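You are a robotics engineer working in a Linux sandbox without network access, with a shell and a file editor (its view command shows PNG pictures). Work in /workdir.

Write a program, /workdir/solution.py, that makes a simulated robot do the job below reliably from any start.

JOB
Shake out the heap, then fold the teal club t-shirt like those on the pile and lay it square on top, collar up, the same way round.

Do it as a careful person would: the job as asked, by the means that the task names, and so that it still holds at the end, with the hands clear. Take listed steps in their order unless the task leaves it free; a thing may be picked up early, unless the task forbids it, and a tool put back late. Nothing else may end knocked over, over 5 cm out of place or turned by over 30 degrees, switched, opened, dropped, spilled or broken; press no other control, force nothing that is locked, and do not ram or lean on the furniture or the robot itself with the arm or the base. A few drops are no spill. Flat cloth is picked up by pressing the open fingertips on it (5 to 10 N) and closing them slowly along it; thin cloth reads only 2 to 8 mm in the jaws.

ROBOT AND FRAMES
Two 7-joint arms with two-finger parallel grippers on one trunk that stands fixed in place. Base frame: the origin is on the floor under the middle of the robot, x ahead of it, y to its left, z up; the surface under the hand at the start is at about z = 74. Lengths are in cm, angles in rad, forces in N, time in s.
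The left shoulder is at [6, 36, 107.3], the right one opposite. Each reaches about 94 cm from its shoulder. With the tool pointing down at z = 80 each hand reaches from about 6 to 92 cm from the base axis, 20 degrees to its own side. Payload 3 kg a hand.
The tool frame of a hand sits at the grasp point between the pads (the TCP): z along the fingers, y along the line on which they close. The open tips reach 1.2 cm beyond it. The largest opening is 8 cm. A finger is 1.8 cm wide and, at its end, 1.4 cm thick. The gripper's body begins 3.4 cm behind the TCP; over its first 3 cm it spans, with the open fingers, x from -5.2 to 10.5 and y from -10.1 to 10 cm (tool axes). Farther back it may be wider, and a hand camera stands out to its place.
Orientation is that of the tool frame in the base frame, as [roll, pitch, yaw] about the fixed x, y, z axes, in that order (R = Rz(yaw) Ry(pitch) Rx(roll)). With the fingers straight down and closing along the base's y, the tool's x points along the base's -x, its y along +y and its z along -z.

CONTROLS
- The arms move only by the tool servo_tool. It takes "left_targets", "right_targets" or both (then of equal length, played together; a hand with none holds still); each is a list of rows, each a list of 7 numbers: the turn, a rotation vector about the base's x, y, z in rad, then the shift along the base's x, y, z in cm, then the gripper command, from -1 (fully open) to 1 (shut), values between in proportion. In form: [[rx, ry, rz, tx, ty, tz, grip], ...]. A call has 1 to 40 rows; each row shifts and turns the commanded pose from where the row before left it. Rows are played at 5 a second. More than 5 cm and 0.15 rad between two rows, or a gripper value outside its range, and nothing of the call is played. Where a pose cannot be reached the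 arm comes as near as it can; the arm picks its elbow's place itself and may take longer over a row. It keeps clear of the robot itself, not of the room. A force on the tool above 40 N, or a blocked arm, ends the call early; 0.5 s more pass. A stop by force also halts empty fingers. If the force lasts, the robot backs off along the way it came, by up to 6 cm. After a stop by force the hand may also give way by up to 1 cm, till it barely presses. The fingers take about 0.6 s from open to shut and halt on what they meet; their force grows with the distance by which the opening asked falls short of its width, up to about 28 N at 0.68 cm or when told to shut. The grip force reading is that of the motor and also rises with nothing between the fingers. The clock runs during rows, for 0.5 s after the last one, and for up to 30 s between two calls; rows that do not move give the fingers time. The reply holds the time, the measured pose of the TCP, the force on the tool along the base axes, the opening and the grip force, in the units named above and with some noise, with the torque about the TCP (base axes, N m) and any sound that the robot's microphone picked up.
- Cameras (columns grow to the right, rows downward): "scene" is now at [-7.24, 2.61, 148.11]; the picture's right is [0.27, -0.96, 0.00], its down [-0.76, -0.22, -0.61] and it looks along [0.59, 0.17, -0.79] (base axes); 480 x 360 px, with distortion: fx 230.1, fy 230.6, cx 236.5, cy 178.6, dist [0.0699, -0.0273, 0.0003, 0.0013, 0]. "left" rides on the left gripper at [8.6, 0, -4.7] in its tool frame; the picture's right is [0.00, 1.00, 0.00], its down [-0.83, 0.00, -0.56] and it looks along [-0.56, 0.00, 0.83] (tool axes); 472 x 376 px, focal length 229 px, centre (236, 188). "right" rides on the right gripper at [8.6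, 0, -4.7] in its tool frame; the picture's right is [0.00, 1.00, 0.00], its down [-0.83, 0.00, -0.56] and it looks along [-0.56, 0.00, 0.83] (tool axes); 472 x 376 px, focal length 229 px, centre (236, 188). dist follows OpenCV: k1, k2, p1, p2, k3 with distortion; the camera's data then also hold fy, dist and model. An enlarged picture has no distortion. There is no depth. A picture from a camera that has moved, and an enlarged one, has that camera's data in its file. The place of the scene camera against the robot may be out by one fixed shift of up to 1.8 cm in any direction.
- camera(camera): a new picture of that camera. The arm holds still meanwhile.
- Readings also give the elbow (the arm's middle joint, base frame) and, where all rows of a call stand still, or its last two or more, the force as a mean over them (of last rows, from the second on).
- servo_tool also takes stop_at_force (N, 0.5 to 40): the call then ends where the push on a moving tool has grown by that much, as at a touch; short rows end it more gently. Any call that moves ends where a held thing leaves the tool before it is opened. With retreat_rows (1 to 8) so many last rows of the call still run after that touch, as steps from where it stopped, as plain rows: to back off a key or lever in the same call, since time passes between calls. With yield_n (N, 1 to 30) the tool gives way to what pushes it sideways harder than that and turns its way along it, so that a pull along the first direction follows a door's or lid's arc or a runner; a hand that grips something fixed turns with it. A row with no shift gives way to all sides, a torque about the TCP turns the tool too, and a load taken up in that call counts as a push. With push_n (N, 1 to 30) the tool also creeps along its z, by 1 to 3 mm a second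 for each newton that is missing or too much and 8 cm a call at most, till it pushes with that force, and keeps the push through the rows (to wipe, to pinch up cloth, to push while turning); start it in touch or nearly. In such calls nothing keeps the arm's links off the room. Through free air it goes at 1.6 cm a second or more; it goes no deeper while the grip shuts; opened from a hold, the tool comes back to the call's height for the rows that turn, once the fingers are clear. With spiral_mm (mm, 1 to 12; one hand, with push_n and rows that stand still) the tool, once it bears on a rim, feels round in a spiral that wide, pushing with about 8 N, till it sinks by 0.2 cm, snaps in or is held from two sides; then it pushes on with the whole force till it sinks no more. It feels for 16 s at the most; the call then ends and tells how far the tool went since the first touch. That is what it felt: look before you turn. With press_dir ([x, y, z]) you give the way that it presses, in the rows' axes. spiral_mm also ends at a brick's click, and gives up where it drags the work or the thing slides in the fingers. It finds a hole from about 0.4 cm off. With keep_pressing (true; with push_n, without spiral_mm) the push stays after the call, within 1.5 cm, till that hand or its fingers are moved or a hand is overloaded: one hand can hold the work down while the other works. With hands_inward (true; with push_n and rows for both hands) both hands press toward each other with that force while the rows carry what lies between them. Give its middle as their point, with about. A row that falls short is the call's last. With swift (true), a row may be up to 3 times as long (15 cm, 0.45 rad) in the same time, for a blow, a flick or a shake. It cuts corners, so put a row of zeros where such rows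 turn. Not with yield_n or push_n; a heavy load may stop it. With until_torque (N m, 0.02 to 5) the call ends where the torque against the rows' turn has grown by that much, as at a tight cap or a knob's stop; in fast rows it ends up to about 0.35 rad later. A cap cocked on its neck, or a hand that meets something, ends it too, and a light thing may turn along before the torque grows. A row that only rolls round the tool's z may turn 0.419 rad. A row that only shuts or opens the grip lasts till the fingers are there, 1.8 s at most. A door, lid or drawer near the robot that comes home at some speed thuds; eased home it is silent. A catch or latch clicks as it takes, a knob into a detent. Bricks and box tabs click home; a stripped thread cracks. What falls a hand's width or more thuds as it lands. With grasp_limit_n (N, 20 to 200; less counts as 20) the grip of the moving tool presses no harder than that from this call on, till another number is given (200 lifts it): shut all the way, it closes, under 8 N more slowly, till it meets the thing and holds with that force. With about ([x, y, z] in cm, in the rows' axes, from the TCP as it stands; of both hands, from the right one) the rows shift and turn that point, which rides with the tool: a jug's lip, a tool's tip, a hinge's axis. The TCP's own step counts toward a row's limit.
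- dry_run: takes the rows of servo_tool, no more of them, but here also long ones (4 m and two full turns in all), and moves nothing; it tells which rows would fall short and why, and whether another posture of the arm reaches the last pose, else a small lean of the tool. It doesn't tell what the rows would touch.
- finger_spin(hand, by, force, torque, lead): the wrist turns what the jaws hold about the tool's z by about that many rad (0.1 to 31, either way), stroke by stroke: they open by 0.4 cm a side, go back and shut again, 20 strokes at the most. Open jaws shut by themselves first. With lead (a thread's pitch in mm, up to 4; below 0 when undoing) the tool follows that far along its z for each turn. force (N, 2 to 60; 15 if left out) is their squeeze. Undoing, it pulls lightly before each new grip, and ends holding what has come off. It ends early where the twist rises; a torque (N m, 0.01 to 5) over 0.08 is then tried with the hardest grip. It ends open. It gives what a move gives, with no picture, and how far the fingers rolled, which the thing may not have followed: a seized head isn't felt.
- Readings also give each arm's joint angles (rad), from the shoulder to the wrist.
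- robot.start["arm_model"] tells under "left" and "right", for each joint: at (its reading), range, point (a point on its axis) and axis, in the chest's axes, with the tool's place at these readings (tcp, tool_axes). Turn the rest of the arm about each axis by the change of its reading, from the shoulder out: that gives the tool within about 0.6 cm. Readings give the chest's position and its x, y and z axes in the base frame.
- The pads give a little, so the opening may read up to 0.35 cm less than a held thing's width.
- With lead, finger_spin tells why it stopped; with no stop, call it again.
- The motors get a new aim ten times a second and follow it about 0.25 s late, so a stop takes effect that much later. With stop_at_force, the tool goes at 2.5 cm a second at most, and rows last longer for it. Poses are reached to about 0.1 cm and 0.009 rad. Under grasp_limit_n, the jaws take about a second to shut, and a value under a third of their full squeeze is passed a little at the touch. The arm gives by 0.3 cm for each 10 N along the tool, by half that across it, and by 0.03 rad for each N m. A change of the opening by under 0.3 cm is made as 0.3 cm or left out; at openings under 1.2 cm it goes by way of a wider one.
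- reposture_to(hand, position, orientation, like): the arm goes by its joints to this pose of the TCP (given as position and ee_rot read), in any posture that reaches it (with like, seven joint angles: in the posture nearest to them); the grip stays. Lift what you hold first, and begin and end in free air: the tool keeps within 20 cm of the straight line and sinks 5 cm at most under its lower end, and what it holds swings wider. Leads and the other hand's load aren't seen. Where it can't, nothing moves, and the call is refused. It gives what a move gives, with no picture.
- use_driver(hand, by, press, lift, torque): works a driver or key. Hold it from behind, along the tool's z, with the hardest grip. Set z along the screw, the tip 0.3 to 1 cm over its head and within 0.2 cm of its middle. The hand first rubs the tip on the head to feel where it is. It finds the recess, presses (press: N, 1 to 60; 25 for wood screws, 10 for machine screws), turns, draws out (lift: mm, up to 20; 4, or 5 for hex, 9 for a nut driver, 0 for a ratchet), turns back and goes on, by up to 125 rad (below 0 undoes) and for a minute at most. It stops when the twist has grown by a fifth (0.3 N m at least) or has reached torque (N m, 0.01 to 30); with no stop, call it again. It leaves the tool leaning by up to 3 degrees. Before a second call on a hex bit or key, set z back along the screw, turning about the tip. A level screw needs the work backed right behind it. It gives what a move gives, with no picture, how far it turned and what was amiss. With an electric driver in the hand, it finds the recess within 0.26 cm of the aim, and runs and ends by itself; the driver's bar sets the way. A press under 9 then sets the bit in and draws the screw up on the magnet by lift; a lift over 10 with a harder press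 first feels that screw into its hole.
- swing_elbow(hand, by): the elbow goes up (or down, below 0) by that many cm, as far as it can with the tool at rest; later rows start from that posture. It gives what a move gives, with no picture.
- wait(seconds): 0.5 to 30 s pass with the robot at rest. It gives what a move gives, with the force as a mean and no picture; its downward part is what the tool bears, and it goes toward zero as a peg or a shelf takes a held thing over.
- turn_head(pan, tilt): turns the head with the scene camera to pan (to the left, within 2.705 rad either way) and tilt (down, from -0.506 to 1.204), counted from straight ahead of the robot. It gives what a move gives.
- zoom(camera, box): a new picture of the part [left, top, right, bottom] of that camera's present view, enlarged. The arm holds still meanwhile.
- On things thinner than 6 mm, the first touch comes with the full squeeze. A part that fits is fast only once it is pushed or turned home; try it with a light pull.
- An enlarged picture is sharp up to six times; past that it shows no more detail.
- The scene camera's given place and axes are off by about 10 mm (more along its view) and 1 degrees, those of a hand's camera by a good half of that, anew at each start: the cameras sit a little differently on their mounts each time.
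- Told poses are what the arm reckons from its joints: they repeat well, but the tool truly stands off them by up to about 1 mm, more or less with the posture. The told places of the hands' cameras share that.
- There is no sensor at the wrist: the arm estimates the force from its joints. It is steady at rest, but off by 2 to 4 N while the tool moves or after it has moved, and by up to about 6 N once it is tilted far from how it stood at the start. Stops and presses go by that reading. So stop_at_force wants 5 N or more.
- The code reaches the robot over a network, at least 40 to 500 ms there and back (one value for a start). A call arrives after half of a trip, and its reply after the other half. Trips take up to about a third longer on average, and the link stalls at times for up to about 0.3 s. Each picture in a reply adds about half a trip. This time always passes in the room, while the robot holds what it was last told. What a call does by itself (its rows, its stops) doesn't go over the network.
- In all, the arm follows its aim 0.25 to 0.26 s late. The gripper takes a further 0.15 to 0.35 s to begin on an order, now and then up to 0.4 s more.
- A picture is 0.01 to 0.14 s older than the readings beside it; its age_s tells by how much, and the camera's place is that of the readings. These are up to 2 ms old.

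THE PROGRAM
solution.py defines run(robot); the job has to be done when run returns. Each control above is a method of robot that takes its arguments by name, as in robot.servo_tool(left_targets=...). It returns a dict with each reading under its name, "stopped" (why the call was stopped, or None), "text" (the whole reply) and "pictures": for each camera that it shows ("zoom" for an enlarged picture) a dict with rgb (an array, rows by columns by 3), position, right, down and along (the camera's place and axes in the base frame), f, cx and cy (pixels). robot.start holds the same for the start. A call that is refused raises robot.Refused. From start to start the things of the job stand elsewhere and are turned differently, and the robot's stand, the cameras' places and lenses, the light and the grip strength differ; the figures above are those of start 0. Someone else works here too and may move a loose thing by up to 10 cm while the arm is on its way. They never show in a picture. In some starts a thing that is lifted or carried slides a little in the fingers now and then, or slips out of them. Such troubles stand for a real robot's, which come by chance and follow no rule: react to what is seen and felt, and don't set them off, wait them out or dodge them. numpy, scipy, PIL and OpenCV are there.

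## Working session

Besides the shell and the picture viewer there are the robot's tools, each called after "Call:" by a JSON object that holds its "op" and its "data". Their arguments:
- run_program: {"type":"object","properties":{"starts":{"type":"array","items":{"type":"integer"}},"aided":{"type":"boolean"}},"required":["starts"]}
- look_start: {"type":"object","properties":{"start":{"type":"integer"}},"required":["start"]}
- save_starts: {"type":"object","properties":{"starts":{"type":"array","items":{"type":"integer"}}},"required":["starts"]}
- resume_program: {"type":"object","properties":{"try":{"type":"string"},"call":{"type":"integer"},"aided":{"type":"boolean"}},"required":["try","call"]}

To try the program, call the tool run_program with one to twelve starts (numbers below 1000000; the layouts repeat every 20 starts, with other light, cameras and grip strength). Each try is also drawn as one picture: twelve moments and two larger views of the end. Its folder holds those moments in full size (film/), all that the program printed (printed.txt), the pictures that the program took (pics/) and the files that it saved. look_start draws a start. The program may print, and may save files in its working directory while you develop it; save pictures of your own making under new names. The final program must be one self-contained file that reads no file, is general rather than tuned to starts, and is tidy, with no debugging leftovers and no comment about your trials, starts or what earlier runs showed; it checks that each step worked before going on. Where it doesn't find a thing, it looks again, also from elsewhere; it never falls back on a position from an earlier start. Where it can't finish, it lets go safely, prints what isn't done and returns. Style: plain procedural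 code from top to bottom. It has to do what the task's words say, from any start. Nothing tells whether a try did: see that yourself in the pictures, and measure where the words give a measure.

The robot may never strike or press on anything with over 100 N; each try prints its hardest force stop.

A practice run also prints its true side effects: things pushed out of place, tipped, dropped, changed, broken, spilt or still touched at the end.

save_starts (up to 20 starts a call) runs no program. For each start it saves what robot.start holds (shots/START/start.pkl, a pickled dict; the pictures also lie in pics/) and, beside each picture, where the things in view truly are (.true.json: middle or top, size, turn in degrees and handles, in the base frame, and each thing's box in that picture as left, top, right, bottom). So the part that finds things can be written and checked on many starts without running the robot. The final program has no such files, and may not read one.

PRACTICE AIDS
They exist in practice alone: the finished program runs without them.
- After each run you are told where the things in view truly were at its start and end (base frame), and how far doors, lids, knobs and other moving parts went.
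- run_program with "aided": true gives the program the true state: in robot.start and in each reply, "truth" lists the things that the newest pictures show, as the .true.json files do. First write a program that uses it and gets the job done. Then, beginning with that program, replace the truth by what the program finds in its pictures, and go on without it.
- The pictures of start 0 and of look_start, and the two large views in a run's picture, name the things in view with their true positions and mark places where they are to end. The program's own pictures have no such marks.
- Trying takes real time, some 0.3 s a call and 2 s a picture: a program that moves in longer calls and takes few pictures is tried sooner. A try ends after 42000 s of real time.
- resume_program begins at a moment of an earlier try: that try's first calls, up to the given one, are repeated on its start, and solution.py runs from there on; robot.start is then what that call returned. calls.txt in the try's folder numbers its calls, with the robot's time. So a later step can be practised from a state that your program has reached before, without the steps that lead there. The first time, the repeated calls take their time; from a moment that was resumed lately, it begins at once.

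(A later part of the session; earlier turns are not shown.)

Call:
{"op": "run_program", "data": {"starts": [0,1,2,3,4,5,6,8,9,10,13,15], "aided": true}}

```text
start 0: the program ran to its end; ended at 332 s after 137 calls; force stops 0; side effects: club tee is still touched; picture: runs/012_start0/film.png
truly, at the start (base frame, cm): teal club t-shirt middle [47.5, 8.2, 78.4], its own corners (two of the hem, then the upper outer ends) [[56.7, 9.8, 74.3], [46.6, 6.2, 74.2], [54.3, 21.4, 75.2], [54.9, 2.9, 74.1]], the middle of its top edge [36.3, 10.3, 74.4], 12% lying open; folded club t-shirt middle [51.4, -33.0, 76.9], turned -84.0 degrees; folded club t-shirt middle [52.3, -33.4, 74.9], turned -85.0 degrees; yellow cloth middle [79.0, -33.2, 76.6], its own corners [[76.8, -33.4, 74.1], [83.3, -43.1, 75.6], [84.5, -24.4, 76.0], [79.5, -19.3, 74.2]], 21% lying open
truly, at the end (base frame, cm): teal club t-shirt middle [67.2, 13.2, 124.4], its own corners (two of the hem, then the upper outer ends) [[66.9, 6.4, 106.6], [69.0, -28.7, 137.9], [69.6, -2.7, 96.6], [66.4, 47.6, 136.7]], the middle of its top edge [67.9, 32.4, 108.3], 13% lying open
table 6.0 [20.4 56.7] work 2.4 [27.9 57.6]
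pile {'centre': [51.5, -33.5], 'yaw': 6.7, 'z': 76.6, 'length': 34.9, 'width': 27.9, 'motif': [44.4, -34.2]} free 76.8
hang right 45.5 true [27, 26, 43, 39, 37]
pinch take_tip {'l': ([54.5, -3.2, 75.4], 0.44)}
hang left 76.0 true [52, 75, 67, 2, 36]
pinch take_tip {'r': ([48.7, 5.0, 75.8], 0.66)}
stretch 76.0 -> 75.3 [-0.9 -3.8 -0.2] [0.4, 2.5, -0.6]
   holds [54, 75, 70, 2, 38] [43, 4, 44, 75, 61]
diagonal 0.21 16.4 [ 57.  28. -45.]
pinch take_corner {'r': ([66.7, -7.2, 75.6], 0.22)}
hang right 76.0 true [78, 56, 3, 70, 37]
pinch take_tip {'l': ([48.4, 2.6, 75.4], 0.42)}
stretch 76.0 -> 76.8 [ 0.6 -3.   0.9] [-1.1, 3.3, -1.0]
   holds [3, 44, 72, 53, 68] [76, 53, 3, 68, 37]
diagonal 1.49 22.9 [ 69.  32. -66.]
pinch take_corner {'l': ([69.3, 24.7, 75.6], 0.33)}
hang left 73.5 true [55, 78, 69, 3, 37]
pinch take_tip {'r': ([55.7, 9.8, 75.6], 0.44)}
stretch 73.5 -> 70.9 [ 1.2 -5.   1. ] [0.8, 7.3, -1.8]
   holds [52, 75, 70, 3, 35] [79, 52, 2, 67, 36]
diagonal 0.98 8.2 [ 70.  34. -52.]
pinch take_corner {'r': ([75.3, 2.8, 75.7], 0.29)}
hang right 76.0 true [39, 8, 56, 72, 66]
pinch take_tip {'l': ([44.8, 1.6, 75.4], 0.42)}
stretch 76.0 -> 73.9 [ 1.9 -3.2  0.6] [-0.7, 5.5, -1.3]
   holds [55, 74, 70, 2, 37] [39, 8, 52, 73, 63]
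diagonal 0.39 14.2 [ 57.  31. -37.]
pinch take_corner {'r': ([71.7, -3.4, 75.6], 0.33)}
hang right 76.0 true [79, 55, 3, 69, 37]
pinch take_tip {'l': ([46.6, 2.3, 75.4], 0.73)}
stretch 76.0 -> 76.9 [ 0.3 -3.1  0.2] [1.2, 5.0, -1.7]
   holds [4, 43, 73, 51, 67] [79, 52, 2, 68, 35]
diagonal 1.52 23.1 [ 67.  31. -65.]
pinch take_corner {'l': ([67.1, 23.6, 75.6], 0.75)}
hang left 76.0 true [55, 77, 69, 3, 35]
pinch take_tip {'r': ([53.3, 11.1, 75.5], 0.4)}
^^^^^^^^^^^^^^^^^^^^^^^^^^^^^^^^^^^^
  File "solution.py", line 173, in play
    if act(robot.servo_tool, **targets, **options)["stopped"]:
       ~~~^^^^^^^^^^^^^^^^^^^^^^^^^^^^^^^^^^^^^^^^
  File "solution.py", line 98, in act
    if (now.get('t') or 0) > T_LIMIT: raise RuntimeError('time limit')  #D
                                      ^^^^^^^^^^^^^^^^^^^^^^^^^^^^^^^^
RuntimeError: time limit

calls 137 sim 331.5 real 5167

start 1: the program ran to its end; ended at 331 s after 144 calls; force stops 0; side effects: none; picture: runs/012_start1/film.png
truly, at the start (base frame, cm): teal club t-shirt middle [42.7, 11.7, 78.4], its own corners (two of the hem, then the upper outer ends) [[33.3, 10.8, 74.3], [43.7, 13.6, 74.2], [34.8, -0.9, 75.2], [35.7, 17.6, 74.1]], the middle of its top edge [53.6, 8.7, 74.4], 12% lying open; folded club t-shirt middle [44.1, -32.3, 76.9], turned -89.0 degrees; folded club t-shirt middle [44.9, -32.7, 74.9], turned -90.0 degrees
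truly, at the end (base frame, cm): teal club t-shirt middle [45.2, 19.0, 75.4], its own corners (two of the hem, then the upper outer ends) [[54.5, 15.7, 76.0], [56.8, 4.9, 74.7], [25.1, 38.7, 75.4], [69.7, -3.7, 74.1]], the middle of its top edge [54.6, 30.3, 74.2], 35% lying open
rue [28, 19, 37, 38, 35]
pinch take_tip {'l': ([48.5, 5.5, 75.9], 0.83)}
hang left 69.75 true [61, 57, 11, 26, 2]
pinch take_tip {'r': ([48.2, 9.2, 75.6], 0.59)}
stretch 69.8 -> 67.5 [ 0.8 -0.8  1.9] [0.0, 5.0, 0.4]
stretch 69.8 -> 68.6 [ 0.1 -2.1 -0.3] [-1.5, 6.4, -0.1]
   holds [68, 61, 14, 30, 2] [5, 32, 68, 56, 66]
diagonal 0.96 29.7 [ 33.  25. -30.]
pinch take_corner {'r': ([52.2, -7.5, 75.6], 0.24)}
hang right 76.0 true [45, 2, 56, 78, 71]
pinch take_tip {'l': ([41.8, 7.7, 75.6], 0.53)}
stretch 76.0 -> 73.7 [ 0.6 -0.7 -0.8] [1.2, 3.5, -1.0]
stretch 76.0 -> 76.2 [ 0.5 -2.4  1.3] [-0.5, 5.0, -0.7]
   holds [66, 72, 35, 27, 1] [43, 3, 54, 75, 74]
diagonal 1.04 19.6 [ 41.  25. -28.]
pinch take_corner {'r': ([60.6, -6.9, 75.6], 0.24)}
hang right 76.0 true [7, 39, 75, 58, 68]
pinch take_tip {'l': ([44.8, 5.9, 75.8], 0.51)}
stretch 76.0 -> 75.9 [ 0.2 -3.4 -0.6] [0.7, 5.7, -0.5]
   holds [68, 58, 11, 49, 16] [9, 37, 73, 53, 68]
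diagonal 1.11 35.7 [ 51.  22. -67.]
pinch take_corner {'l': ([50.7, 11.9, 75.8], 0.36)}
hang left 76.0 true [50, 71, 61, 8, 28]
pinch take_tip {'r': ([49.4, 17.6, 75.5], 0.53)}
stretch 76.0 -> 70.0 [-2.4 -2.2  0.8] [-0.9, 13.5, -0.4]
   holds [49, 68, 59, 8, 28] [29, 1, 54, 61, 68]
diagonal 0.8 14.2 [ 45.  36. -25.]
pinch take_corner {'l': ([66.4, 5.6, 75.6], 0.36)}
hang left 76.0 true [78, 55, 3, 70, 37]
pinch take_tip {'r': ([52.8, 7.0, 75.5], 0.41)}
stretch 76.0 -> 75.1 [ 0.7 -0.4 -1.1] [-1.1, 3.7, 0.4]
stretch 76.0 -> 79.5 [-1.2 -4.3  1.3] [0.6, 5.1, 0.7]
   holds [79, 51, 3, 67, 36] [2, 47, 76, 53, 71]
diagonal 0.25 8.9 [ 55.  30. -42.]
pinch take_side {'l': ([63.5, 10.7, 75.5], 0.0)}
LOST the shoulder could not be pinched t 293.6
SHORT {'r': ([42.0, 23.0, 96.0], [48.0, -30.0, 118.0])} r as the arm can: row 4 (row 4: the arm would meet the other arm; short by 6.6 cm and 0.0 rad)
right joints allow a turn about the tool's z of: [2.094, -2.094]
chest position: [-0.01, -0.01, 107.32]
chest axes: [[1.0, -0.0001, 0.0], [0.0001, 1.0, 0.0], [0.0, 0.0, 1.0]]
head pan, tilt: [0.099, 0.499] ['grab_heap', 'withdraw']
^^^^^^^^^^^^^^^^^^^^^^^^^^^^^^^^^^^^
  File "solution.py", line 173, in play
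    if act(robot.servo_tool, **targets, **options)["stopped"]:
       ~~~^^^^^^^^^^^^^^^^^^^^^^^^^^^^^^^^^^^^^^^^
  File "solution.py", line 98, in act
    if (now.get('t') or 0) > T_LIMIT: raise RuntimeError('time limit')  #D
                                      ^^^^^^^^^^^^^^^^^^^^^^^^^^^^^^^^
RuntimeError: time limit

calls 144 sim 331.2 real 5398

start 2: the program ran to its end; ended at 332 s after 119 calls; force stops 0; side effects: none; picture: runs/012_start2/film.png
truly, at the start (base frame, cm): teal club t-shirt middle [47.2, 9.4, 78.4], its own corners (two of the hem, then the upper outer ends) [[56.4, 11.0, 74.3], [46.3, 7.4, 74.2], [54.0, 22.5, 75.2], [54.6, 4.1, 74.1]], the middle of its top edge [36.0, 11.5, 74.4], 12% lying open; folded club t-shirt middle [51.0, -31.9, 76.9], turned -84.0 degrees; folded club t-shirt middle [51.9, -32.2, 74.9], turned -85.0 degrees; yellow cloth middle [78.6, -32.1, 76.6], its own corners [[76.4, -32.3, 74.1], [82.9, -42.0, 75.6], [84.2, -23.3, 76.0], [79.1, -18.2, 74.2]], 21% lying open
truly, at the end (base frame, cm): teal club t-shirt middle [47.0, 22.4, 74.8], its own corners (two of the hem, then the upper outer ends) [[46.5, -13.4, 74.2], [54.4, -13.3, 75.3], [37.5, 40.4, 74.5], [56.8, 38.0, 74.1]], the middle of its top edge [45.5, 52.9, 74.2], 47% lying open; folded club t-shirt middle [51.0, -31.9, 76.9], turned -84.0 degrees; folded club t-shirt middle [51.9, -32.2, 74.9], turned -85.0 degrees; yellow cloth middle [78.6, -32.1, 76.6], its own corners [[76.4, -32.3, 74.1], [82.9, -42.0, 75.6], [84.2, -23.3, 76.0], [79.1, -18.2, 74.2]], 21% lying open
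idth': 27.6, 'motif': [43.6, -33.3]} free 75.6
hang right 38.0 true [25, 16, 28, 38, 37]
pinch take_tip {'l': ([62.8, -0.2, 75.5], 0.63)}
hang left 68.5 true [50, 74, 67, 2, 33]
pinch take_tip {'r': ([60.4, -7.0, 75.5], 0.39)}
stretch 68.5 -> 78.9 [-1.4 -3.6  0.4] [1.9, 2.7, -1.0]
   holds [54, 78, 70, 2, 37] [43, 2, 55, 78, 69]
diagonal 0.22 6.1 [ 59.  34. -40.]
pinch take_side {'l': ([68.6, 14.6, 75.5], 0.23)}
stretch 62 -> 60.3 [ 1.7 -2.3 -0.3] [-0.7, 0.9, -0.8]
   holds [73, 60, 17, 57, 22] [42, 2, 55, 76, 66]
flat 0.44 0.06 [45.4 52.8  4.9] [52.1 56.9 -5.5] print 0.0
pinch take_line {'l': ([65.6, 46.0, 75.5], 0.32), 'r': ([66.2, -12.1, 75.6], 0.47)}
flat 0.5 0.07 [43.8 54.2  7.3] [46.  56.4  4. ] print 102.75
pinch take_line {'l': ([58.2, 50.4, 75.5], 0.23), 'r': ([64.6, -9.8, 75.6], 0.36)}
SHORT {'l': ([48.0, 49.0, 118.0], [27.0, 49.0, 101.0]), 'r': ([50.0, -12.0, 118.0], [30.0, -13.0, 101.0])} stopped in row 12 (left hand): the arm was blocked; the commanded pose is now the measured one ['lay_folded', 'carry']
LOST the arms were held up t 162.7
SHORT {'r': ([51.0, 20.0, 102.0], [48.0, -30.0, 118.0])} he arm can: row 3 (row 3: the arm would meet the other arm; short by 0.4 cm and 0.0 rad)
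right joints allow a turn about the tool's z of: [2.793, -3.316]
chest position: [0.0, -0.0, 107.29]
chest axes: [[1.0, 0.0, 0.0], [0.0, 1.0, 0.0], [0.0, 0.0, 1.0]]
head pan, tilt: [0.098, 0.499]
stops so far: 1 ['set_down', 'withdraw']
hang right 49.5 true [4, 43, 54, 34, 41]
pinch take_tip {'l': ([53.3, 8.8, 75.5], 0.45)}
hang left 72.25 true [76, 53, 2, 68, 35]
pinch take_tip {'r': ([53.5, -6.3, 75.5], 0.45)}
stretch 72.2 -> 79.6 [ 1.  -2.9  0.6] [0.9, 4.7, -0.1]
   holds [80, 54, 2, 70, 37] [3, 45, 78, 52, 68]
diagonal 0.23 6.8 [ 59.  33. -41.]
pinch take_side {'l': ([68.3, 13.4, 75.5], 0.36)}
stretch 62 -> 62.5 [ 0.5 -4.6  1.7] [1.1, 7.7, -0.7]
   holds [64, 73, 56, 16, 20] [3, 44, 78, 53, 69]
flat 0.52 0.11 [42.8 53.4  8.2] [45.5 56.4  2.7] print 99.8125
pinch take_line {'l': ([57.2, 49.8, 75.5], 0.35), 'r': ([62.6, -10.3, 75.6], 0.64)}
^^^^^^^^^^^^^^^^^^^^^^^^^^^^^^^^^^^^
  File "solution.py", line 173, in play
    if act(robot.servo_tool, **targets, **options)["stopped"]:
       ~~~^^^^^^^^^^^^^^^^^^^^^^^^^^^^^^^^^^^^^^^^
  File "solution.py", line 98, in act
    if (now.get('t') or 0) > T_LIMIT: raise RuntimeError('time limit')  #D
                                      ^^^^^^^^^^^^^^^^^^^^^^^^^^^^^^^^
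RuntimeError: time limit

calls 119 sim 332.2 real 5419

start 3: the program ran to its end; ended at 333 s after 139 calls; force stops 0; side effects: club tee is still touched; picture: runs/012_start3/film.png
truly, at the start (base frame, cm): teal club t-shirt middle [43.0, 15.6, 78.4], its own corners (two of the hem, then the upper outer ends) [[33.8, 13.8, 74.3], [43.8, 17.5, 74.2], [36.3, 2.3, 75.2], [35.5, 20.7, 74.1]], the middle of its top edge [54.2, 13.6, 74.4], 12% lying open; folded club t-shirt middle [49.4, -29.4, 76.9], turned -81.0 degrees; yellow cloth middle [77.2, -29.7, 76.6], its own corners [[75.0, -30.0, 74.1], [81.6, -39.5, 75.6], [82.6, -20.8, 76.0], [77.4, -15.8, 74.2]], 21% lying open; folded club t-shirt middle [50.1, -29.6, 74.9], turned -83.0 degrees
truly, at the end (base frame, cm): teal club t-shirt middle [37.4, 19.2, 77.8], its own corners (two of the hem, then the upper outer ends) [[50.6, 42.0, 74.2], [34.5, 43.7, 74.8], [60.5, 11.6, 74.1], [33.4, -10.9, 74.8]], the middle of its top edge [34.9, -8.3, 81.5], 38% lying open; folded club t-shirt middle [49.4, -29.4, 76.9], turned -81.0 degrees; folded club t-shirt middle [50.1, -29.6, 74.9], turned -83.0 degrees
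table 6.0 [18.1 59.5] work 0.6 [28.  61.2]
pile {'centre': [48.4, -29.8], 'yaw': 8.4, 'z': 77.4, 'length': 35.0, 'width': 27.9, 'motif': [41.2, -30.8]} free 75.0
hang right 39.5 true [34, 30, 37, 40, 34]
pinch take_tip {'l': ([46.8, 4.4, 75.8], 0.85)}
hang left 57.75 true [55, 60, 22, 3, 4]
pinch take_tip {'r': ([56.6, -6.1, 75.5], 0.36)}
stretch 57.8 -> 68.7 [-1.  -3.8  0.3] [1.5, 4.4, 0.0]
   holds [56, 66, 26, 3, 5] [35, 6, 58, 69, 68]
diagonal 1.2 25.3 [ 28.  33. -18.]
pinch take_corner {'l': ([52.2, 5.2, 75.7], 0.39)}
hang left 76.0 true [3, 44, 76, 54, 66]
pinch take_tip {'r': ([49.3, 10.1, 75.7], 0.79)}
stretch 76.0 -> 74.2 [-0.1 -2.3  0.8] [-0.2, 5.7, 1.7]
   holds [3, 41, 74, 49, 64] [69, 51, 3, 61, 27]
diagonal 1.46 32.8 [ 62.  32. -73.]
pinch take_corner {'l': ([61.3, 25.2, 75.7], 0.29)}
hang left 71.0 true [56, 78, 70, 3, 37]
pinch take_tip {'r': ([58.0, -0.4, 75.7], 0.42)}
stretch 71.0 -> 72.6 [-0.2 -4.6  0.1] [0.9, 4.6, 0.4]
   holds [53, 69, 69, 3, 36] [40, 8, 2, 69, 38]
diagonal 1.51 23.2 [30. 32. -6.]
pinch take_corner {'l': ([53.8, 11.8, 75.9], 0.76)}
hang left 63.5 true [4, 36, 64, 50, 67]
pinch take_tip {'r': ([55.2, 5.1, 76.1], 0.78)}
stretch 63.5 -> 62.9 [ 1.1 -2.9 -0.5] [0.9, 4.8, 0.6]
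   holds [4, 31, 62, 46, 60] [57, 53, 2, 38, 2]
diagonal 1.47 27.4 [ 39.  45. -43.]
pinch take_corner {'l': ([49.3, 18.4, 75.6], 0.34)}
hang left 71.0 true [55, 75, 69, 4, 38]
pinch take_tip {'r': ([52.5, -1.0, 75.5], 0.39)}
stretch 71.0 -> 71.8 [ 0.9 -4.8 -0.7] [0.4, 6.2, 0.0]
   holds [51, 73, 69, 3, 36] [80, 53, 2, 67, 39]
diagonal 0.82 8.1 [ 69.  39. -55.]
pinch take_corner {'l': ([72.0, 14.1, 75.7], 0.27)}
hang left 62.75 true [29, 16, 58, 67, 46]
pinch take_tip {'r': ([47.9, 4.8, 75.7], 0.73)}
stretch 62.8 -> 64.6 [ 0.6 -3.3 -0.6] [0.0, 4.8, 0.5]
   holds [30, 14, 55, 62, 60] [60, 56, 43, 10, 4]
^^^^^^^^^^^^^^^^^^^^^^^^^^^^^^^^^^^^
  File "solution.py", line 173, in play
    if act(robot.servo_tool, **targets, **options)["stopped"]:
       ~~~^^^^^^^^^^^^^^^^^^^^^^^^^^^^^^^^^^^^^^^^
  File "solution.py", line 98, in act
    if (now.get('t') or 0) > T_LIMIT: raise RuntimeError('time limit')  #D
                                      ^^^^^^^^^^^^^^^^^^^^^^^^^^^^^^^^
RuntimeError: time limit

calls 139 sim 333.2 real 5570

start 4: the program ran to its end; ended at 332 s after 142 calls; force stops 0; side effects: none; picture: runs/012_start4/film.png
truly, at the start (base frame, cm): teal club t-shirt middle [45.2, 11.9, 78.4], its own corners (two of the hem, then the upper outer ends) [[35.9, 10.8, 74.3], [46.2, 13.7, 74.2], [37.6, -0.9, 75.2], [38.2, 17.6, 74.1]], the middle of its top edge [56.3, 9.1, 74.4], 12% lying open; folded club t-shirt middle [47.8, -32.8, 76.9], turned -87.0 degrees
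truly, at the end (base frame, cm): teal club t-shirt middle [51.3, 22.0, 74.5], its own corners (two of the hem, then the upper outer ends) [[74.5, -12.0, 74.2], [31.1, -13.7, 75.3], [43.7, 40.4, 75.7], [80.2, 39.9, 74.1]], the middle of its top edge [45.8, 50.9, 74.2], 86% lying open; folded club t-shirt middle [47.8, -32.8, 76.9], turned -87.0 degrees; folded club t-shirt middle [48.7, -33.2, 74.9], turned -89.0 degrees
table 2.0 [23.8 55.6] work 1.1 [28. 55.]
pile {'centre': [47.7, -32.8], 'yaw': 3.2, 'z': 77.0, 'length': 34.7, 'width': 27.6, 'motif': [40.6, -33.3]} free 73.8
hang right 38.25 true [29, 19, 36, 39, 35]
pinch take_tip {'l': ([47.8, 5.2, 75.9], 0.87)}
hang left 62.25 true [60, 58, 14, 24, 2]
pinch take_tip {'r': ([53.5, -2.7, 76.2], 2.35)}
stretch 62.2 -> 63.8 [ 0.3 -3.   0.3] [-0.8, 3.0, -2.9]
   holds [65, 65, 25, 28, 3] [20, 12, 58, 61, 63]
diagonal 1.05 42.7 [ 40.  23. -56.]
pinch take_corner {'l': ([49.8, 33.9, 75.7], 0.79)}
hang left 64.0 true [55, 57, 2, 4, 36]
pinch take_tip {'r': ([51.7, 6.5, 75.8], 0.85)}
stretch 64.0 -> 58.5 [-0.4 -0.5 -0.7] [-2.0, 7.2, -1.8]
stretch 64.0 -> 60.0 [-1.7 -3.   0.5] [-2.1, 9.0, -3.2]
   holds [52, 56, 2, 3, 34] [19, 8, 59, 57, 64]
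diagonal 1.43 42.5 [ 33.  30. -47.]
pinch take_corner {'l': ([49.5, 34.9, 75.9], 0.23)}
hang left 70.75 true [62, 66, 38, 31, 10]
pinch take_tip {'r': ([57.6, 1.2, 75.5], 0.39)}
stretch 70.8 -> 75.3 [-0.7 -1.5  0.3] [-0.6, 4.5, -3.6]
   holds [60, 65, 38, 29, 15] [28, 13, 42, 62, 59]
diagonal 1.46 22.4 [ 33.  27. -29.]
pinch take_corner {'r': ([50.4, -3.5, 75.8], 0.46)}
hang right 72.25 true [8, 22, 62, 55, 70]
pinch take_tip {'l': ([42.9, 2.2, 75.6], 0.7)}
stretch 72.2 -> 69.4 [-0.5 -3.8  0.4] [0.3, 6.8, -2.9]
   holds [68, 65, 31, 30, 3] [6, 21, 60, 38, 70]
diagonal 1.25 31.5 [ 40.  24. -42.]
pinch take_corner {'l': ([52.1, 26.3, 75.6], 0.34)}
hang left 76.0 true [78, 56, 3, 71, 38]
pinch take_tip {'r': ([50.9, 2.8, 75.5], 0.33)}
stretch 76.0 -> 75.6 [-0.6 -2.6 -0.6] [-1.5, 4.0, -1.3]
   holds [73, 52, 2, 67, 36] [3, 38, 72, 50, 68]
diagonal 0.29 10.2 [ 56.  32. -42.]
pinch take_side {'l': ([64.4, 12.7, 75.4], 0.23)}
stretch 62 -> 62.8 [-0.9 -3.5 -0.2] [-0.8, 5.6, -1.4]
   holds [61, 71, 57, 16, 21] [3, 36, 74, 52, 67]
flat 0.68 0.16 [45.1 50.4  0.2] [48.3 56.1 -9.4] print 116.8125
pinch take_line {'l': ([64.7, 41.9, 75.4], 0.23), 'r': ([57.6, -13.6, 75.6], 0.16)}
^^^^^^^^^^^^^^^^^^^^^^^^^^^^^^^^^^^^^^^^^^^^^^^^
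        orientation=turn.as_euler("xyz").tolist(), like=POSTURE[hand])
        ^^^^^^^^^^^^^^^^^^^^^^^^^^^^^^^^^^^^^^^^^^^^^^^^^^^^^^^^^^^^^^
  File "solution.py", line 98, in act
    if (now.get('t') or 0) > T_LIMIT: raise RuntimeError('time limit')  #D
                                      ^^^^^^^^^^^^^^^^^^^^^^^^^^^^^^^^
RuntimeError: time limit

calls 142 sim 331.6 real 5558

start 5: the program ran to its end; ended at 332 s after 142 calls; force stops 0; side effects: club tee is still touched; picture: runs/012_start5/film.png
truly, at the start (base frame, cm): teal club t-shirt middle [46.7, 7.0, 78.4], its own corners (two of the hem, then the upper outer ends) [[56.0, 8.0, 74.3], [45.7, 5.2, 74.2], [54.4, 19.7, 75.2], [53.7, 1.2, 74.1]], the middle of its top edge [35.7, 9.9, 74.4], 12% lying open; folded club t-shirt middle [47.5, -34.3, 76.9], turned -88.0 degrees; folded club t-shirt middle [48.4, -34.7, 74.9], turned -90.0 degrees; yellow cloth middle [75.1, -36.6, 76.6], its own corners [[72.8, -36.6, 74.1], [78.6, -46.7, 75.6], [81.2, -28.1, 76.0], [76.5, -22.7, 74.2]], 21% lying open
truly, at the end (base frame, cm): teal club t-shirt middle [43.4, 6.0, 75.4], its own corners (two of the hem, then the upper outer ends) [[49.4, -5.6, 74.9], [31.2, -28.3, 84.8], [75.6, -3.4, 74.8], [26.5, 29.9, 74.7]], the middle of its top edge [58.8, 30.3, 74.2], 62% lying open; folded club t-shirt middle [47.5, -34.3, 76.9], turned -88.0 degrees; folded club t-shirt middle [48.4, -34.7, 74.9], turned -90.0 degrees
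table 2.0 [22.3 57.1] work 0.0 [28.  56.9]
pile {'centre': [47.4, -35.0], 'yaw': 2.7, 'z': 77.8, 'length': 34.9, 'width': 27.6, 'motif': [40.3, -35.1]} free 77.2
hang right 44.75 true [31, 30, 40, 41, 36]
pinch take_tip {'l': ([54.5, -2.4, 75.5], 0.39)}
hang left 76.0 true [52, 75, 69, 3, 37]
pinch take_tip {'r': ([53.0, 7.3, 75.7], 0.42)}
stretch 76.0 -> 72.3 [ 0.  -2.2  0.3] [0.1, 6.0, -1.1]
   holds [52, 76, 72, 3, 40] [72, 46, 3, 69, 36]
diagonal 1.0 17.2 [ 66.  25. -61.]
pinch take_corner {'l': ([67.0, 13.4, 75.6], 0.28)}
hang left 73.75 true [17, 29, 66, 58, 64]
pinch take_tip {'r': ([55.8, 16.6, 75.6], 0.48)}
stretch 73.8 -> 68.5 [ 0.4 -0.7 -0.1] [0.7, 10.9, -0.8]
stretch 73.8 -> 68.6 [-0.3 -0.4 -1.4] [-0.8, 10.9, 1.1]
   holds [18, 28, 65, 53, 61] [70, 59, 13, 56, 20]
diagonal 1.58 17.1 [ 24.  52. -25.]
pinch take_corner {'l': ([61.7, 16.8, 75.6], 0.31)}
hang left 76.0 true [53, 76, 69, 3, 37]
pinch take_tip {'r': ([54.6, 9.4, 75.6], 0.22)}
stretch 76.0 -> 70.7 [-1.  -0.1  0.7] [0.3, 6.1, -0.3]
stretch 76.0 -> 71.4 [-0.3 -1.9  0.4] [-0.7, 7.6, 0.6]
   holds [50, 73, 69, 2, 35] [81, 55, 0, 67, 39]
diagonal 1.06 6.7 [ 68.  35. -54.]
pinch take_corner {'l': ([71.8, 5.9, 75.6], 0.0)}
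LOST the corner could not be pinched t 203.8
pinch grab_heap {'r': ([48.1, 15.8, 75.5], 0.25)}
hang right 48.25 true [34, 35, 46, 41, 39]
pinch take_tip {'l': ([44.2, 1.7, 75.5], 0.0)}
pinch take_tip {'l': ([44.6, 0.2, 75.5], 0.39)}
hang left 76.0 true [52, 76, 69, 2, 36]
pinch take_tip {'r': ([49.4, 5.1, 75.7], 0.39)}
stretch 76.0 -> 75.8 [ 0.6 -2.7 -1.3] [0.1, 5.4, -0.5]
   holds [56, 75, 71, 2, 39] [32, 2, 54, 75, 67]
^^^^^^^^^^^^^^^^^^^^^^^^^^^^^^^^^^^^
  File "solution.py", line 173, in play
    if act(robot.servo_tool, **targets, **options)["stopped"]:
       ~~~^^^^^^^^^^^^^^^^^^^^^^^^^^^^^^^^^^^^^^^^
  File "solution.py", line 98, in act
    if (now.get('t') or 0) > T_LIMIT: raise RuntimeError('time limit')  #D
                                      ^^^^^^^^^^^^^^^^^^^^^^^^^^^^^^^^
RuntimeError: time limit

calls 142 sim 331.5 real 4929

start 6: the program ran to its end; ended at 332 s after 133 calls; force stops 0; side effects: club tee is still touched; picture: runs/012_start6/film.png
truly, at the start (base frame, cm): teal club t-shirt middle [45.0, 8.8, 78.4], its own corners (two of the hem, then the upper outer ends) [[54.3, 10.3, 74.3], [44.1, 6.8, 74.2], [52.0, 21.9, 75.2], [52.3, 3.4, 74.1]], the middle of its top edge [33.9, 11.0, 74.4], 12% lying open; folded club t-shirt middle [48.5, -34.4, 76.9], turned -83.0 degrees; folded club t-shirt middle [49.2, -34.5, 74.9], turned -85.0 degrees
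truly, at the end (base frame, cm): teal club t-shirt middle [56.6, 31.8, 81.4], its own corners (two of the hem, then the upper outer ends) [[45.4, 33.0, 74.3], [58.0, 22.1, 74.7], [52.6, 30.0, 90.4], [62.1, 22.8, 74.6]], the middle of its top edge [64.4, 27.3, 81.8], 10% lying open
table 4.0 [19.9 56.3] work 0.0 [28.  57.1]
pile {'centre': [47.7, -34.4], 'yaw': 6.8, 'z': 77.4, 'length': 35.0, 'width': 27.8, 'motif': [40.8, -35.2]} free 75.6
hang right 38.0 true [27, 17, 34, 37, 36]
pinch take_tip {'l': ([60.3, 1.9, 75.4], 0.45)}
hang left 66.75 true [51, 75, 68, 1, 35]
pinch take_tip {'r': ([58.8, -7.2, 75.5], 0.34)}
stretch 66.8 -> 74.7 [ 1.5 -2.6 -0.7] [-3.0, 3.3, -0.6]
   holds [52, 78, 72, 2, 38] [79, 52, 2, 74, 39]
diagonal 1.14 8.8 [ 71.  26. -58.]
pinch take_corner {'r': ([73.6, -3.4, 75.7], 0.3)}
hang right 76.0 true [36, 9, 56, 71, 65]
pinch take_tip {'l': ([47.1, 1.7, 75.4], 0.42)}
stretch 76.0 -> 74.6 [-1.1 -3.3  0.4] [-2.7, 4.6, -1.6]
   holds [55, 76, 71, 2, 37] [38, 10, 51, 74, 63]
diagonal 0.39 16.1 [ 55.  28. -38.]
pinch take_corner {'r': ([69.5, -7.2, 75.6], 0.46)}
hang right 76.0 true [80, 57, 2, 71, 37]
pinch take_tip {'l': ([49.2, 8.2, 75.4], 0.38)}
stretch 76.0 -> 83.0 [ 0.1 -4.1  2. ] [-3.0, 4.7, -1.4]
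   holds [3, 43, 79, 49, 67] [84, 56, 2, 72, 39]
diagonal 1.49 24.2 [ 61.  27. -63.]
pinch take_corner {'l': ([61.1, 13.0, 75.6], 0.34)}
hang left 68.25 true [56, 75, 62, 9, 28]
pinch take_tip {'r': ([58.1, -2.1, 75.5], 0.34)}
stretch 68.2 -> 76.4 [ 0.4 -2.5  0.3] [-2.7, 4.7, -1.6]
   holds [53, 74, 42, 8, 25] [46, 1, 53, 71, 50]
diagonal 1.35 14.5 [ 42.  38. -37.]
pinch take_corner {'l': ([55.1, 6.1, 75.8], 0.59)}
hang left 47.75 true [4, 45, 4, 52, 38]
pinch take_tip {'r': ([61.0, 4.2, 76.1], 2.26)}
LOST the shirt slipped from a hand t 289.8
hang left 38.0 true [24, 22, 5, 25, 12]
SHORT {'r': ([59.0, 20.0, 86.0], [60.0, 21.0, 76.0])} the arm can: row 5 (row 5: the arm would meet the other arm; short by 2.5 cm and 0.0 rad)
right joints allow a turn about the tool's z of: [0.175, -3.142]
chest position: [-0.0, -0.02, 107.3]
chest axes: [[1.0, 0.0002, 0.0], [-0.0002, 1.0, 0.0001], [0.0, -0.0001, 1.0]]
head pan, tilt: [0.099, 0.499] ['take_tip', 'pinch']
^^^^^^^^^^^^^^^^^^^^^^^^^^^^^^^^^^^^
  File "solution.py", line 173, in play
    if act(robot.servo_tool, **targets, **options)["stopped"]:
       ~~~^^^^^^^^^^^^^^^^^^^^^^^^^^^^^^^^^^^^^^^^
  File "solution.py", line 98, in act
    if (now.get('t') or 0) > T_LIMIT: raise RuntimeError('time limit')  #D
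                                      ^^^^^^^^^^^^^^^^^^^^^^^^^^^^^^^^
RuntimeError: time limit

calls 133 sim 331.6 real 5657

start 8: the program ran to its end; ended at 268 s after 102 calls; force stops 0; side effects: none; picture: runs/012_start8/film.png
truly, at the start (base frame, cm): teal club t-shirt middle [50.7, 5.9, 78.4], its own corners (two of the hem, then the upper outer ends) [[60.0, 5.6, 74.3], [49.4, 4.2, 74.2], [60.1, 17.4, 75.2], [56.8, -0.8, 74.1]], the middle of its top edge [40.2, 10.3, 74.4], 12% lying open; yellow cloth middle [72.7, -41.2, 76.6], its own corners [[70.5, -41.0, 74.1], [74.8, -51.8, 75.6], [80.0, -33.7, 76.0], [76.1, -27.7, 74.2]], 21% lying open; folded club t-shirt middle [45.8, -35.2, 76.9], turned -96.0 degrees; folded club t-shirt middle [46.6, -35.7, 74.9], turned -98.0 degrees
truly, at the end (base frame, cm): teal club t-shirt middle [46.3, -35.9, 78.6], its own corners (two of the hem, then the upper outer ends) [[60.8, -22.0, 74.7], [55.6, -54.4, 74.2], [59.1, -47.8, 78.3], [56.7, -24.8, 78.7]], the middle of its top edge [63.8, -37.2, 78.5], 36% lying open; folded club t-shirt middle [45.8, -35.2, 76.9], turned -96.0 degrees; folded club t-shirt middle [46.6, -35.7, 74.9], turned -98.0 degrees
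table -7.0 [34.5 57.5] work -7.0 [37.4 56.1]
pile {'centre': [44.6, -35.7], 'yaw': -6.2, 'z': 77.6, 'length': 34.7, 'width': 27.7, 'motif': [37.7, -35.1]} free 76.2
hang right 43.0 true [29, 30, 41, 40, 37]
pinch take_tip {'l': ([43.6, -4.9, 75.5], 0.43)}
hang left 76.0 true [78, 56, 4, 64, 31]
pinch take_tip {'r': ([52.2, -1.1, 75.4], 0.4)}
stretch 76.0 -> 83.0 [-1.  -4.6 -0.2] [0.5, 5.0, -2.0]
   holds [82, 58, 4, 65, 31] [2, 47, 83, 52, 71]
diagonal 0.31 6.7 [ 58.  28. -45.]
pinch take_side {'l': ([65.5, 7.9, 75.5], 0.46)}
stretch 62 -> 63.7 [-1.  -1.9 -0.9] [1.6, 3.2, 0.6]
   holds [63, 73, 56, 16, 20] [2, 46, 79, 55, 70]
flat 0.48 0.16 [51.8 49.3  0.3] [54.2 52.3 -5. ] print 111.875
pinch take_line {'l': ([65.6, 43.6, 75.5], 0.33), 'r': ([62.1, -16.2, 75.6], 0.33)}
strip [27.7 27.7] len 68.2 near [7.2 6.4 5.9 5.4 4.9 4.3 4.1] excess [-4.6 -4.5 -4.9 -5.  -4.2 -2.7 -2. ] off -0.4
pinch take_line {'l': ([65.2, 42.6, 75.6], 0.36), 'r': ([57.3, -17.4, 75.8], 0.66)}
strip [32.2 30. ] len 68.0 near [6.  5.3 5.  4.2 3.5 3.1 2.8] excess [2.1 1.5 1.2 1.3 1.8 2.  2.5] off 2.9
pinch take_line {'l': ([70.6, 41.7, 75.7], 0.4), 'r': ([60.3, -17.6, 75.8], 0.43)}
strip [30.4 27.8] len 68.2 near [6.  5.5 5.2 4.9 4.3 3.9 3.7] excess [ 0.2 -0.3 -0.5 -0.6 -0.5 -0.1  0.1] off 2.2
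pile moved [-0.  0.]
pinch fold_onto_pile {'l': ([39.7, 17.6, 75.8], 0.26), 'r': ([62.5, 14.1, 75.6], 0.23)}
placed [-0.1 -2.9] [[45.2, -36.9], [37.9, 36.8]]
calls 102 sim 267.0 real 4512

start 9: the program ran to its end; ended at 332 s after 151 calls; force stops 0; side effects: none; picture: runs/012_start9/film.png
truly, at the start (base frame, cm): teal club t-shirt middle [48.5, -0.2, 78.4], its own corners (two of the hem, then the upper outer ends) [[57.9, -0.5, 74.3], [47.2, -1.9, 74.2], [57.9, 11.3, 75.2], [54.6, -6.9, 74.1]], the middle of its top edge [38.0, 4.2, 74.4], 12% lying open; folded club t-shirt middle [44.4, -34.1, 76.9], turned -95.0 degrees; folded club t-shirt middle [45.0, -34.4, 74.9], turned -96.0 degrees; yellow cloth middle [70.6, -47.2, 76.6], its own corners [[68.4, -47.0, 74.1], [72.8, -57.8, 75.6], [77.9, -39.7, 76.0], [74.0, -33.7, 74.2]], 21% lying open
truly, at the end (base frame, cm): teal club t-shirt middle [53.1, 17.4, 74.5], its own corners (two of the hem, then the upper outer ends) [[29.0, -17.0, 74.5], [72.3, -19.0, 74.2], [85.2, 33.5, 74.5], [48.5, 34.7, 75.2]], the middle of its top edge [50.5, 47.4, 74.2], 86% lying open; folded club t-shirt middle [44.4, -34.1, 76.9], turned -95.0 degrees; folded club t-shirt middle [45.0, -34.4, 74.9], turned -96.0 degrees
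table -7.0 [32.8 52.1] work -6.2 [35.7 50.5]
pile {'centre': [44.0, -33.6], 'yaw': -4.2, 'z': 77.0, 'length': 34.8, 'width': 27.7, 'motif': [36.9, -33.1]} free 68.3
hang right 38.0 true [28, 19, 28, 38, 36]
pinch take_tip {'l': ([59.5, -4.8, 75.5], 0.49)}
hang left 69.25 true [49, 74, 68, 2, 35]
pinch take_tip {'r': ([60.1, -7.0, 75.5], 0.37)}
stretch 69.2 -> 74.4 [ 0.  -0.4  0.3] [-1.5, 0.3, 1.5]
stretch 69.2 -> 79.6 [-0.2 -2.5  0.3] [-0.8, 0.3, 1.3]
   holds [52, 79, 71, 2, 38] [43, 2, 54, 78, 69]
diagonal 0.54 6.1 [ 64.  22. -47.]
pinch take_side {'l': ([71.4, 1.4, 75.5], 0.19)}
stretch 62 -> 61.6 [ 0.2 -1.9  0.1] [-0.5, 0.3, 3.5]
   holds [75, 61, 17, 58, 23] [43, 2, 54, 75, 66]
flat 0.39 0.18 [52.8 44.9 -2.5] [ 58.3  51.7 -10.1] print 0.0
pinch take_line {'l': ([72.0, 35.4, 75.5], 0.3), 'r': ([66.7, -18.0, 75.6], 0.24)}
flat 0.32 0.13 [50.9 49.   3. ] [53.5 50.4 -0.6] print 111.125
pinch out of reach left [65.  44.1 93.   0.   0. ]
LOST the side could not be pinched t 140.4
pinch grab_heap {'r': ([52.8, 5.4, 75.8], 0.0)}
pinch grab_heap {'r': ([52.9, 6.0, 75.5], 0.0)}
LOST the heap could not be gripped t 219.8
pinch grab_heap {'r': ([52.9, 6.1, 75.7], 0.0)}
pinch grab_heap {'r': ([52.8, 6.0, 75.7], 0.0)}
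LOST the heap could not be gripped t 303.9
^^^^^^^^^^^^^^^^^^^^^^^^^^^^^^^^^^^^
  File "solution.py", line 173, in play
    if act(robot.servo_tool, **targets, **options)["stopped"]:
       ~~~^^^^^^^^^^^^^^^^^^^^^^^^^^^^^^^^^^^^^^^^
  File "solution.py", line 98, in act
    if (now.get('t') or 0) > T_LIMIT: raise RuntimeError('time limit')  #D
                                      ^^^^^^^^^^^^^^^^^^^^^^^^^^^^^^^^
RuntimeError: time limit

calls 151 sim 332.2 real 3126

start 10: the program ran to its end; ended at 332 s after 150 calls; force stops 0; side effects: none; picture: runs/012_start10/film.png
truly, at the start (base frame, cm): teal club t-shirt middle [45.0, 5.9, 78.4], its own corners (two of the hem, then the upper outer ends) [[35.7, 6.0, 74.3], [46.3, 7.6, 74.2], [35.9, -5.8, 75.2], [38.7, 12.4, 74.1]], the middle of its top edge [55.6, 1.8, 74.4], 12% lying open; folded club t-shirt middle [42.5, -40.0, 76.9], turned -94.0 degrees; folded club t-shirt middle [43.3, -40.4, 74.9], turned -96.0 degrees; yellow cloth middle [69.6, -45.3, 76.6], its own corners [[67.3, -45.1, 74.1], [71.9, -55.8, 75.6], [76.6, -37.6, 76.0], [72.6, -31.7, 74.2]], 21% lying open
truly, at the end (base frame, cm): teal club t-shirt middle [39.2, 12.4, 75.1], its own corners (two of the hem, then the upper outer ends) [[32.5, -17.1, 77.6], [49.7, -17.6, 74.2], [54.3, 37.8, 74.1], [49.2, 22.8, 74.1]], the middle of its top edge [35.5, 41.5, 75.8], 46% lying open; folded club t-shirt middle [42.5, -40.0, 76.9], turned -94.0 degrees; folded club t-shirt middle [43.3, -40.4, 74.9], turned -96.0 degrees
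table -6.0 [29.4 52.5] work -3.4 [32.2 50.3]
pile {'centre': [41.5, -40.2], 'yaw': -4.2, 'z': 77.0, 'length': 34.8, 'width': 27.7, 'motif': [34.5, -39.7]} free 75.8
hang right 40.5 true [27, 26, 38, 38, 34]
pinch take_tip {'l': ([51.6, 3.9, 75.8], 0.83)}
hang left 60.5 true [62, 58, 12, 30, 2]
pinch take_tip {'r': ([51.6, -7.1, 75.7], 0.53)}
stretch 60.5 -> 67.1 [-0.6 -2.9 -1.4] [-2.5, 2.5, 0.2]
   holds [67, 66, 29, 30, 2] [3, 33, 70, 55, 65]
diagonal 1.29 37.8 [ 53.  14. -71.]
pinch take_corner {'l': ([52.7, 27.0, 75.6], 0.0)}
LOST the corner could not be pinched t 99.8
pinch grab_heap {'r': ([40.3, -0.1, 75.9], 0.0)}
pinch grab_heap {'r': ([40.1, -0.8, 75.5], 0.0)}
LOST the heap could not be gripped t 186.4
pinch grab_heap {'r': ([39.9, -1.9, 75.9], 0.0)}
pinch grab_heap {'r': ([39.9, -2.0, 76.0], 0.0)}
LOST the heap could not be gripped t 269.8
^^^^^^^^^^^^^^^^^^^^^^^^^^^^^^^^^^^^
  File "solution.py", line 173, in play
    if act(robot.servo_tool, **targets, **options)["stopped"]:
       ~~~^^^^^^^^^^^^^^^^^^^^^^^^^^^^^^^^^^^^^^^^
  File "solution.py", line 98, in act
    if (now.get('t') or 0) > T_LIMIT: raise RuntimeError('time limit')  #D
                                      ^^^^^^^^^^^^^^^^^^^^^^^^^^^^^^^^
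RuntimeError: time limit

calls 150 sim 331.5 real 3002

start 13: the program ran to its end; ended at 333 s after 146 calls; force stops 0; side effects: none; picture: runs/012_start13/film.png
truly, at the start (base frame, cm): teal club t-shirt middle [45.5, 7.4, 78.4], its own corners (two of the hem, then the upper outer ends) [[36.2, 6.9, 74.3], [46.6, 9.3, 74.2], [37.2, -4.9, 75.2], [38.8, 13.6, 74.1]], the middle of its top edge [56.4, 4.0, 74.4], 12% lying open; folded club t-shirt middle [46.1, -38.5, 76.9], turned -91.0 degrees; folded club t-shirt middle [46.9, -38.9, 74.9], turned -92.0 degrees; yellow cloth middle [73.5, -42.0, 76.6], its own corners [[71.2, -41.9, 74.1], [76.5, -52.3, 75.6], [80.0, -33.8, 76.0], [75.6, -28.2, 74.2]], 21% lying open
truly, at the end (base frame, cm): teal club t-shirt middle [36.9, 11.6, 75.5], its own corners (two of the hem, then the upper outer ends) [[38.4, -17.1, 77.2], [45.3, -12.2, 74.2], [38.9, 34.0, 74.1], [40.6, 19.5, 74.1]], the middle of its top edge [42.0, 29.6, 76.9], 34% lying open; folded club t-shirt middle [46.1, -38.5, 76.9], turned -91.0 degrees; folded club t-shirt middle [46.9, -38.9, 74.9], turned -92.0 degrees
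table -2.0 [26.2 54.9] work -0.9 [29.1 53.4]
pile {'centre': [45.4, -39.2], 'yaw': 0.0, 'z': 77.2, 'length': 35.0, 'width': 27.8, 'motif': [38.2, -39.3]} free 78.3
hang right 38.0 true [28, 21, 31, 38, 33]
pinch take_tip {'l': ([46.3, 3.3, 76.0], 0.78)}
hang left 62.5 true [61, 59, 25, 24, 2]
pinch take_tip {'r': ([54.7, -6.6, 75.7], 0.44)}
stretch 62.5 -> 66.8 [-0.9 -3.8  0.2] [-1.9, 5.7, 2.4]
   holds [66, 66, 28, 28, 2] [28, 17, 62, 65, 65]
diagonal 1.23 34.5 [ 43.  21. -50.]
pinch take_corner {'l': ([51.0, 31.4, 75.8], 0.6)}
hang left 56.5 true [52, 56, 2, 6, 34]
pinch take_tip {'r': ([52.7, -1.7, 75.9], 0.78)}
stretch 56.5 -> 52.7 [ 0.1 -1.2  0.9] [-2.5, 3.1, -0.8]
stretch 56.5 -> 54.4 [-0.3 -1.3  1.2] [-1.6, 5.2, -0.6]
   holds [49, 52, 2, 6, 34] [25, 3, 51, 51, 64]
diagonal 1.2 34.4 [ 32.  36. -37.]
pinch out of reach left [53.3 46.9 13.  11.7  2.7]
LOST the corner could not be pinched t 142.8
pinch grab_heap {'r': ([36.4, 3.0, 75.9], 0.23)}
hang right 65.25 true [16, 39, 63, 45, 55]
pinch take_tip {'l': ([45.0, 8.9, 75.6], 0.39)}
hang left 72.0 true [63, 60, 22, 36, 7]
pinch take_tip {'r': ([52.2, 4.5, 75.6], 0.44)}
stretch 72.0 -> 71.6 [ 0.1 -1.1  0.6] [-2.4, 3.9, 0.7]
stretch 72.0 -> 73.8 [ 0.5 -0.9 -0.2] [-2.5, 5.3, 1.5]
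   holds [66, 60, 26, 39, 9] [11, 27, 66, 54, 64]
diagonal 1.3 19.1 [ 31.  26. -20.]
pinch take_corner {'r': ([54.4, -2.0, 75.6], 0.0)}
LOST the corner could not be pinched t 283.8
^^^^^^^^^^^^^^^^^^^^^^^^^^^^^^^^^^^^
  File "solution.py", line 173, in play
    if act(robot.servo_tool, **targets, **options)["stopped"]:
       ~~~^^^^^^^^^^^^^^^^^^^^^^^^^^^^^^^^^^^^^^^^
  File "solution.py", line 98, in act
    if (now.get('t') or 0) > T_LIMIT: raise RuntimeError('time limit')  #D
                                      ^^^^^^^^^^^^^^^^^^^^^^^^^^^^^^^^
RuntimeError: time limit

calls 146 sim 332.8 real 4710

start 15: the program ran to its end; ended at 246 s after 103 calls; force stops 0; side effects: none; picture: runs/012_start15/film.png
truly, at the start (base frame, cm): teal club t-shirt middle [45.0, 9.5, 78.4], its own corners (two of the hem, then the upper outer ends) [[35.7, 9.0, 74.3], [46.2, 11.2, 74.2], [36.6, -2.8, 75.2], [38.4, 15.6, 74.1]], the middle of its top edge [55.9, 6.0, 74.4], 12% lying open
truly, at the end (base frame, cm): teal club t-shirt middle [46.2, -37.6, 78.4], its own corners (two of the hem, then the upper outer ends) [[56.8, -22.4, 77.9], [57.9, -52.7, 76.1], [59.1, -45.8, 79.3], [51.2, -17.0, 74.1]], the middle of its top edge [63.7, -42.9, 78.0], 37% lying open; folded club t-shirt middle [45.2, -36.5, 76.9], turned -91.0 degrees; folded club t-shirt middle [46.1, -36.9, 74.9], turned -93.0 degrees
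table -1.0 [25.2 54.8] work -0.2 [28.2 53.5]
pile {'centre': [44.9, -36.9], 'yaw': 0.0, 'z': 76.8, 'length': 35.0, 'width': 27.5, 'motif': [37.8, -36.6]} free 76.5
hang right 40.5 true [28, 22, 35, 38, 34]
pinch take_tip {'l': ([53.4, 5.8, 75.5], 0.62)}
hang left 67.25 true [72, 51, 2, 60, 24]
pinch take_tip {'r': ([52.8, -11.6, 75.4], 0.53)}
stretch 67.2 -> 78.7 [ 0.2 -3.6 -2.1] [1.1, 3.6, 0.2]
   holds [78, 55, 2, 65, 32] [3, 41, 78, 53, 69]
diagonal 0.19 5.9 [ 53.  31. -38.]
pinch take_side {'l': ([63.4, 12.5, 75.5], 0.35)}
stretch 62 -> 63.1 [ 0.2 -2.2 -0.3] [2.4, 2.4, 0.9]
   holds [62, 73, 55, 17, 19] [3, 41, 76, 56, 69]
flat 0.41 0.06 [42.5 47.7  3.4] [46.5 50.9 -4. ] print 111.5625
pinch take_line {'l': ([56.7, 43.0, 75.5], 0.23), 'r': ([55.6, -17.3, 75.6], 0.39)}
strip [27.5 27.5] len 67.8 near [7.5 7.  6.3 6.  5.8 5.8 6.1] excess [-5.8 -4.5 -5.5 -5.5 -4.7 -4.  -3.7] off -1.1
pinch take_line {'l': ([56.4, 42.1, 75.7], 0.71), 'r': ([56.9, -18.0, 75.8], 0.69)}
strip [32.5 31.3] len 66.8 near [5.2 4.  3.3 2.5 2.3 2.3 2.6] excess [2.2 2.8 3.2 3.5 3.5 4.3 4.5] off 4.3
pinch take_line {'l': ([62.2, 42.9, 75.7], 0.6), 'r': ([61.6, -16.3, 75.7], 0.57)}
strip [30.  26.9] len 66.4 near [5.8 5.1 4.3 3.1 2.4 1.9 2.2] excess [0.4 0.4 0.5 0.9 0.8 0.9 0.4] off 3.6
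pile moved [-0.1  0.1]
pinch fold_onto_pile {'l': ([33.3, 16.5, 75.6], 0.23), 'r': ([57.8, 14.9, 75.6], 0.3)}
placed [ 1.4 -4.9] [[46.6, -36.9], [39.0, 37.0]]
calls 103 sim 245.5 real 4329
```

```bash
cd /workdir; ls runs/012_start8 runs/012_start8/pics | tr '\n' ' '; cat dev/mont.py; python3 dev/mont.py 4 420 runs/012_start8/d*_{diagonal,flat,strip,pile}.png runs/012_start15/d*_{diagonal,flat,strip,pile}.png
```

```text
runs/012_start8: calls.txt d011_heap.png d016_hang.png d018_tip.png d024_hang.png d026_tip.png d036_diagonal.png d046_flat.png d058_strip.png d071_strip.png d085_strip.png d087_pile.png d102_pile.png film film.png log.txt pics printed.txt solution.py  runs/012_start8/pics: 000_left.json 000_left.png 000_right.json 000_right.png 000_scene.json 000_scene.png 002_left.json 002_left.png 003_right.json 003_right.png 005_right.json 005_right.png 008_right.json 008_right.png 010_right.json 010_right.png 013_left.json 013_left.png 021_scene.json 021_scene.png 023_left.json 023_left.png 032_scene.json 032_scene.png 034_right.json 034_right.png 049_left.json 049_left.png 062_left.json 062_left.png 069_right.json 069_right.png 072_right.json 072_right.png 074_right.json 074_right.png 078_left.json 078_left.png 084_right.json 084_right.png 087_right.json 087_right.png 089_right.json 089_right.png 093_left.json 093_left.png 100_right.json 100_right.png 102_right.json 102_right.png 104_right.json 104_right.png 110_left.json 110_left.png 112_right.json 112_right.png 117_scene.json 117_scene.png 119_scene.json 119_scene.png 121_scene.json 121_scene.png 122_right.json 122_right.png 128_right.json 128_right.png import sys,glob,cv2,numpy as np,os
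def mont(files,cols=4,w=480,h=360,out='/workdir/m0.png',labels=None):
    ims=[]
    for i,f in enumerate(files):
        im=cv2.imread(f) if isinstance(f,str) else f.copy()
        s=min(w/im.shape[1],h/im.shape[0]); im=cv2.resize(im,None,fx=s,fy=s,interpolation=cv2.INTER_AREA if s<1 else cv2.INTER_CUBIC)
        c=np.zeros((h,w,3),np.uint8); c[:im.shape[0],:im.shape[1]]=im[:h,:w]
        t=labels[i] if labels else (f.split('/')[-3].split('_')[-1]+' '+os.path.basename(f)[:-4] if isinstance(f,str) else '')
        cv2.putText(c,t,(3,14),0,.5,(0,0,255),1); ims.append(c)
    while len(ims)%cols: ims.append(np.zeros((h,w,3),np.uint8))
    cv2.imwrite(out,np.vstack([np.hstack(ims[i:i+cols]) for i in range(0,len(ims),cols)]))
if __name__=='__main__':
    cols,w=int(sys.argv[1]),int(sys.argv[2]); mont(sys.argv[3:],cols,w,w*3//4)
```

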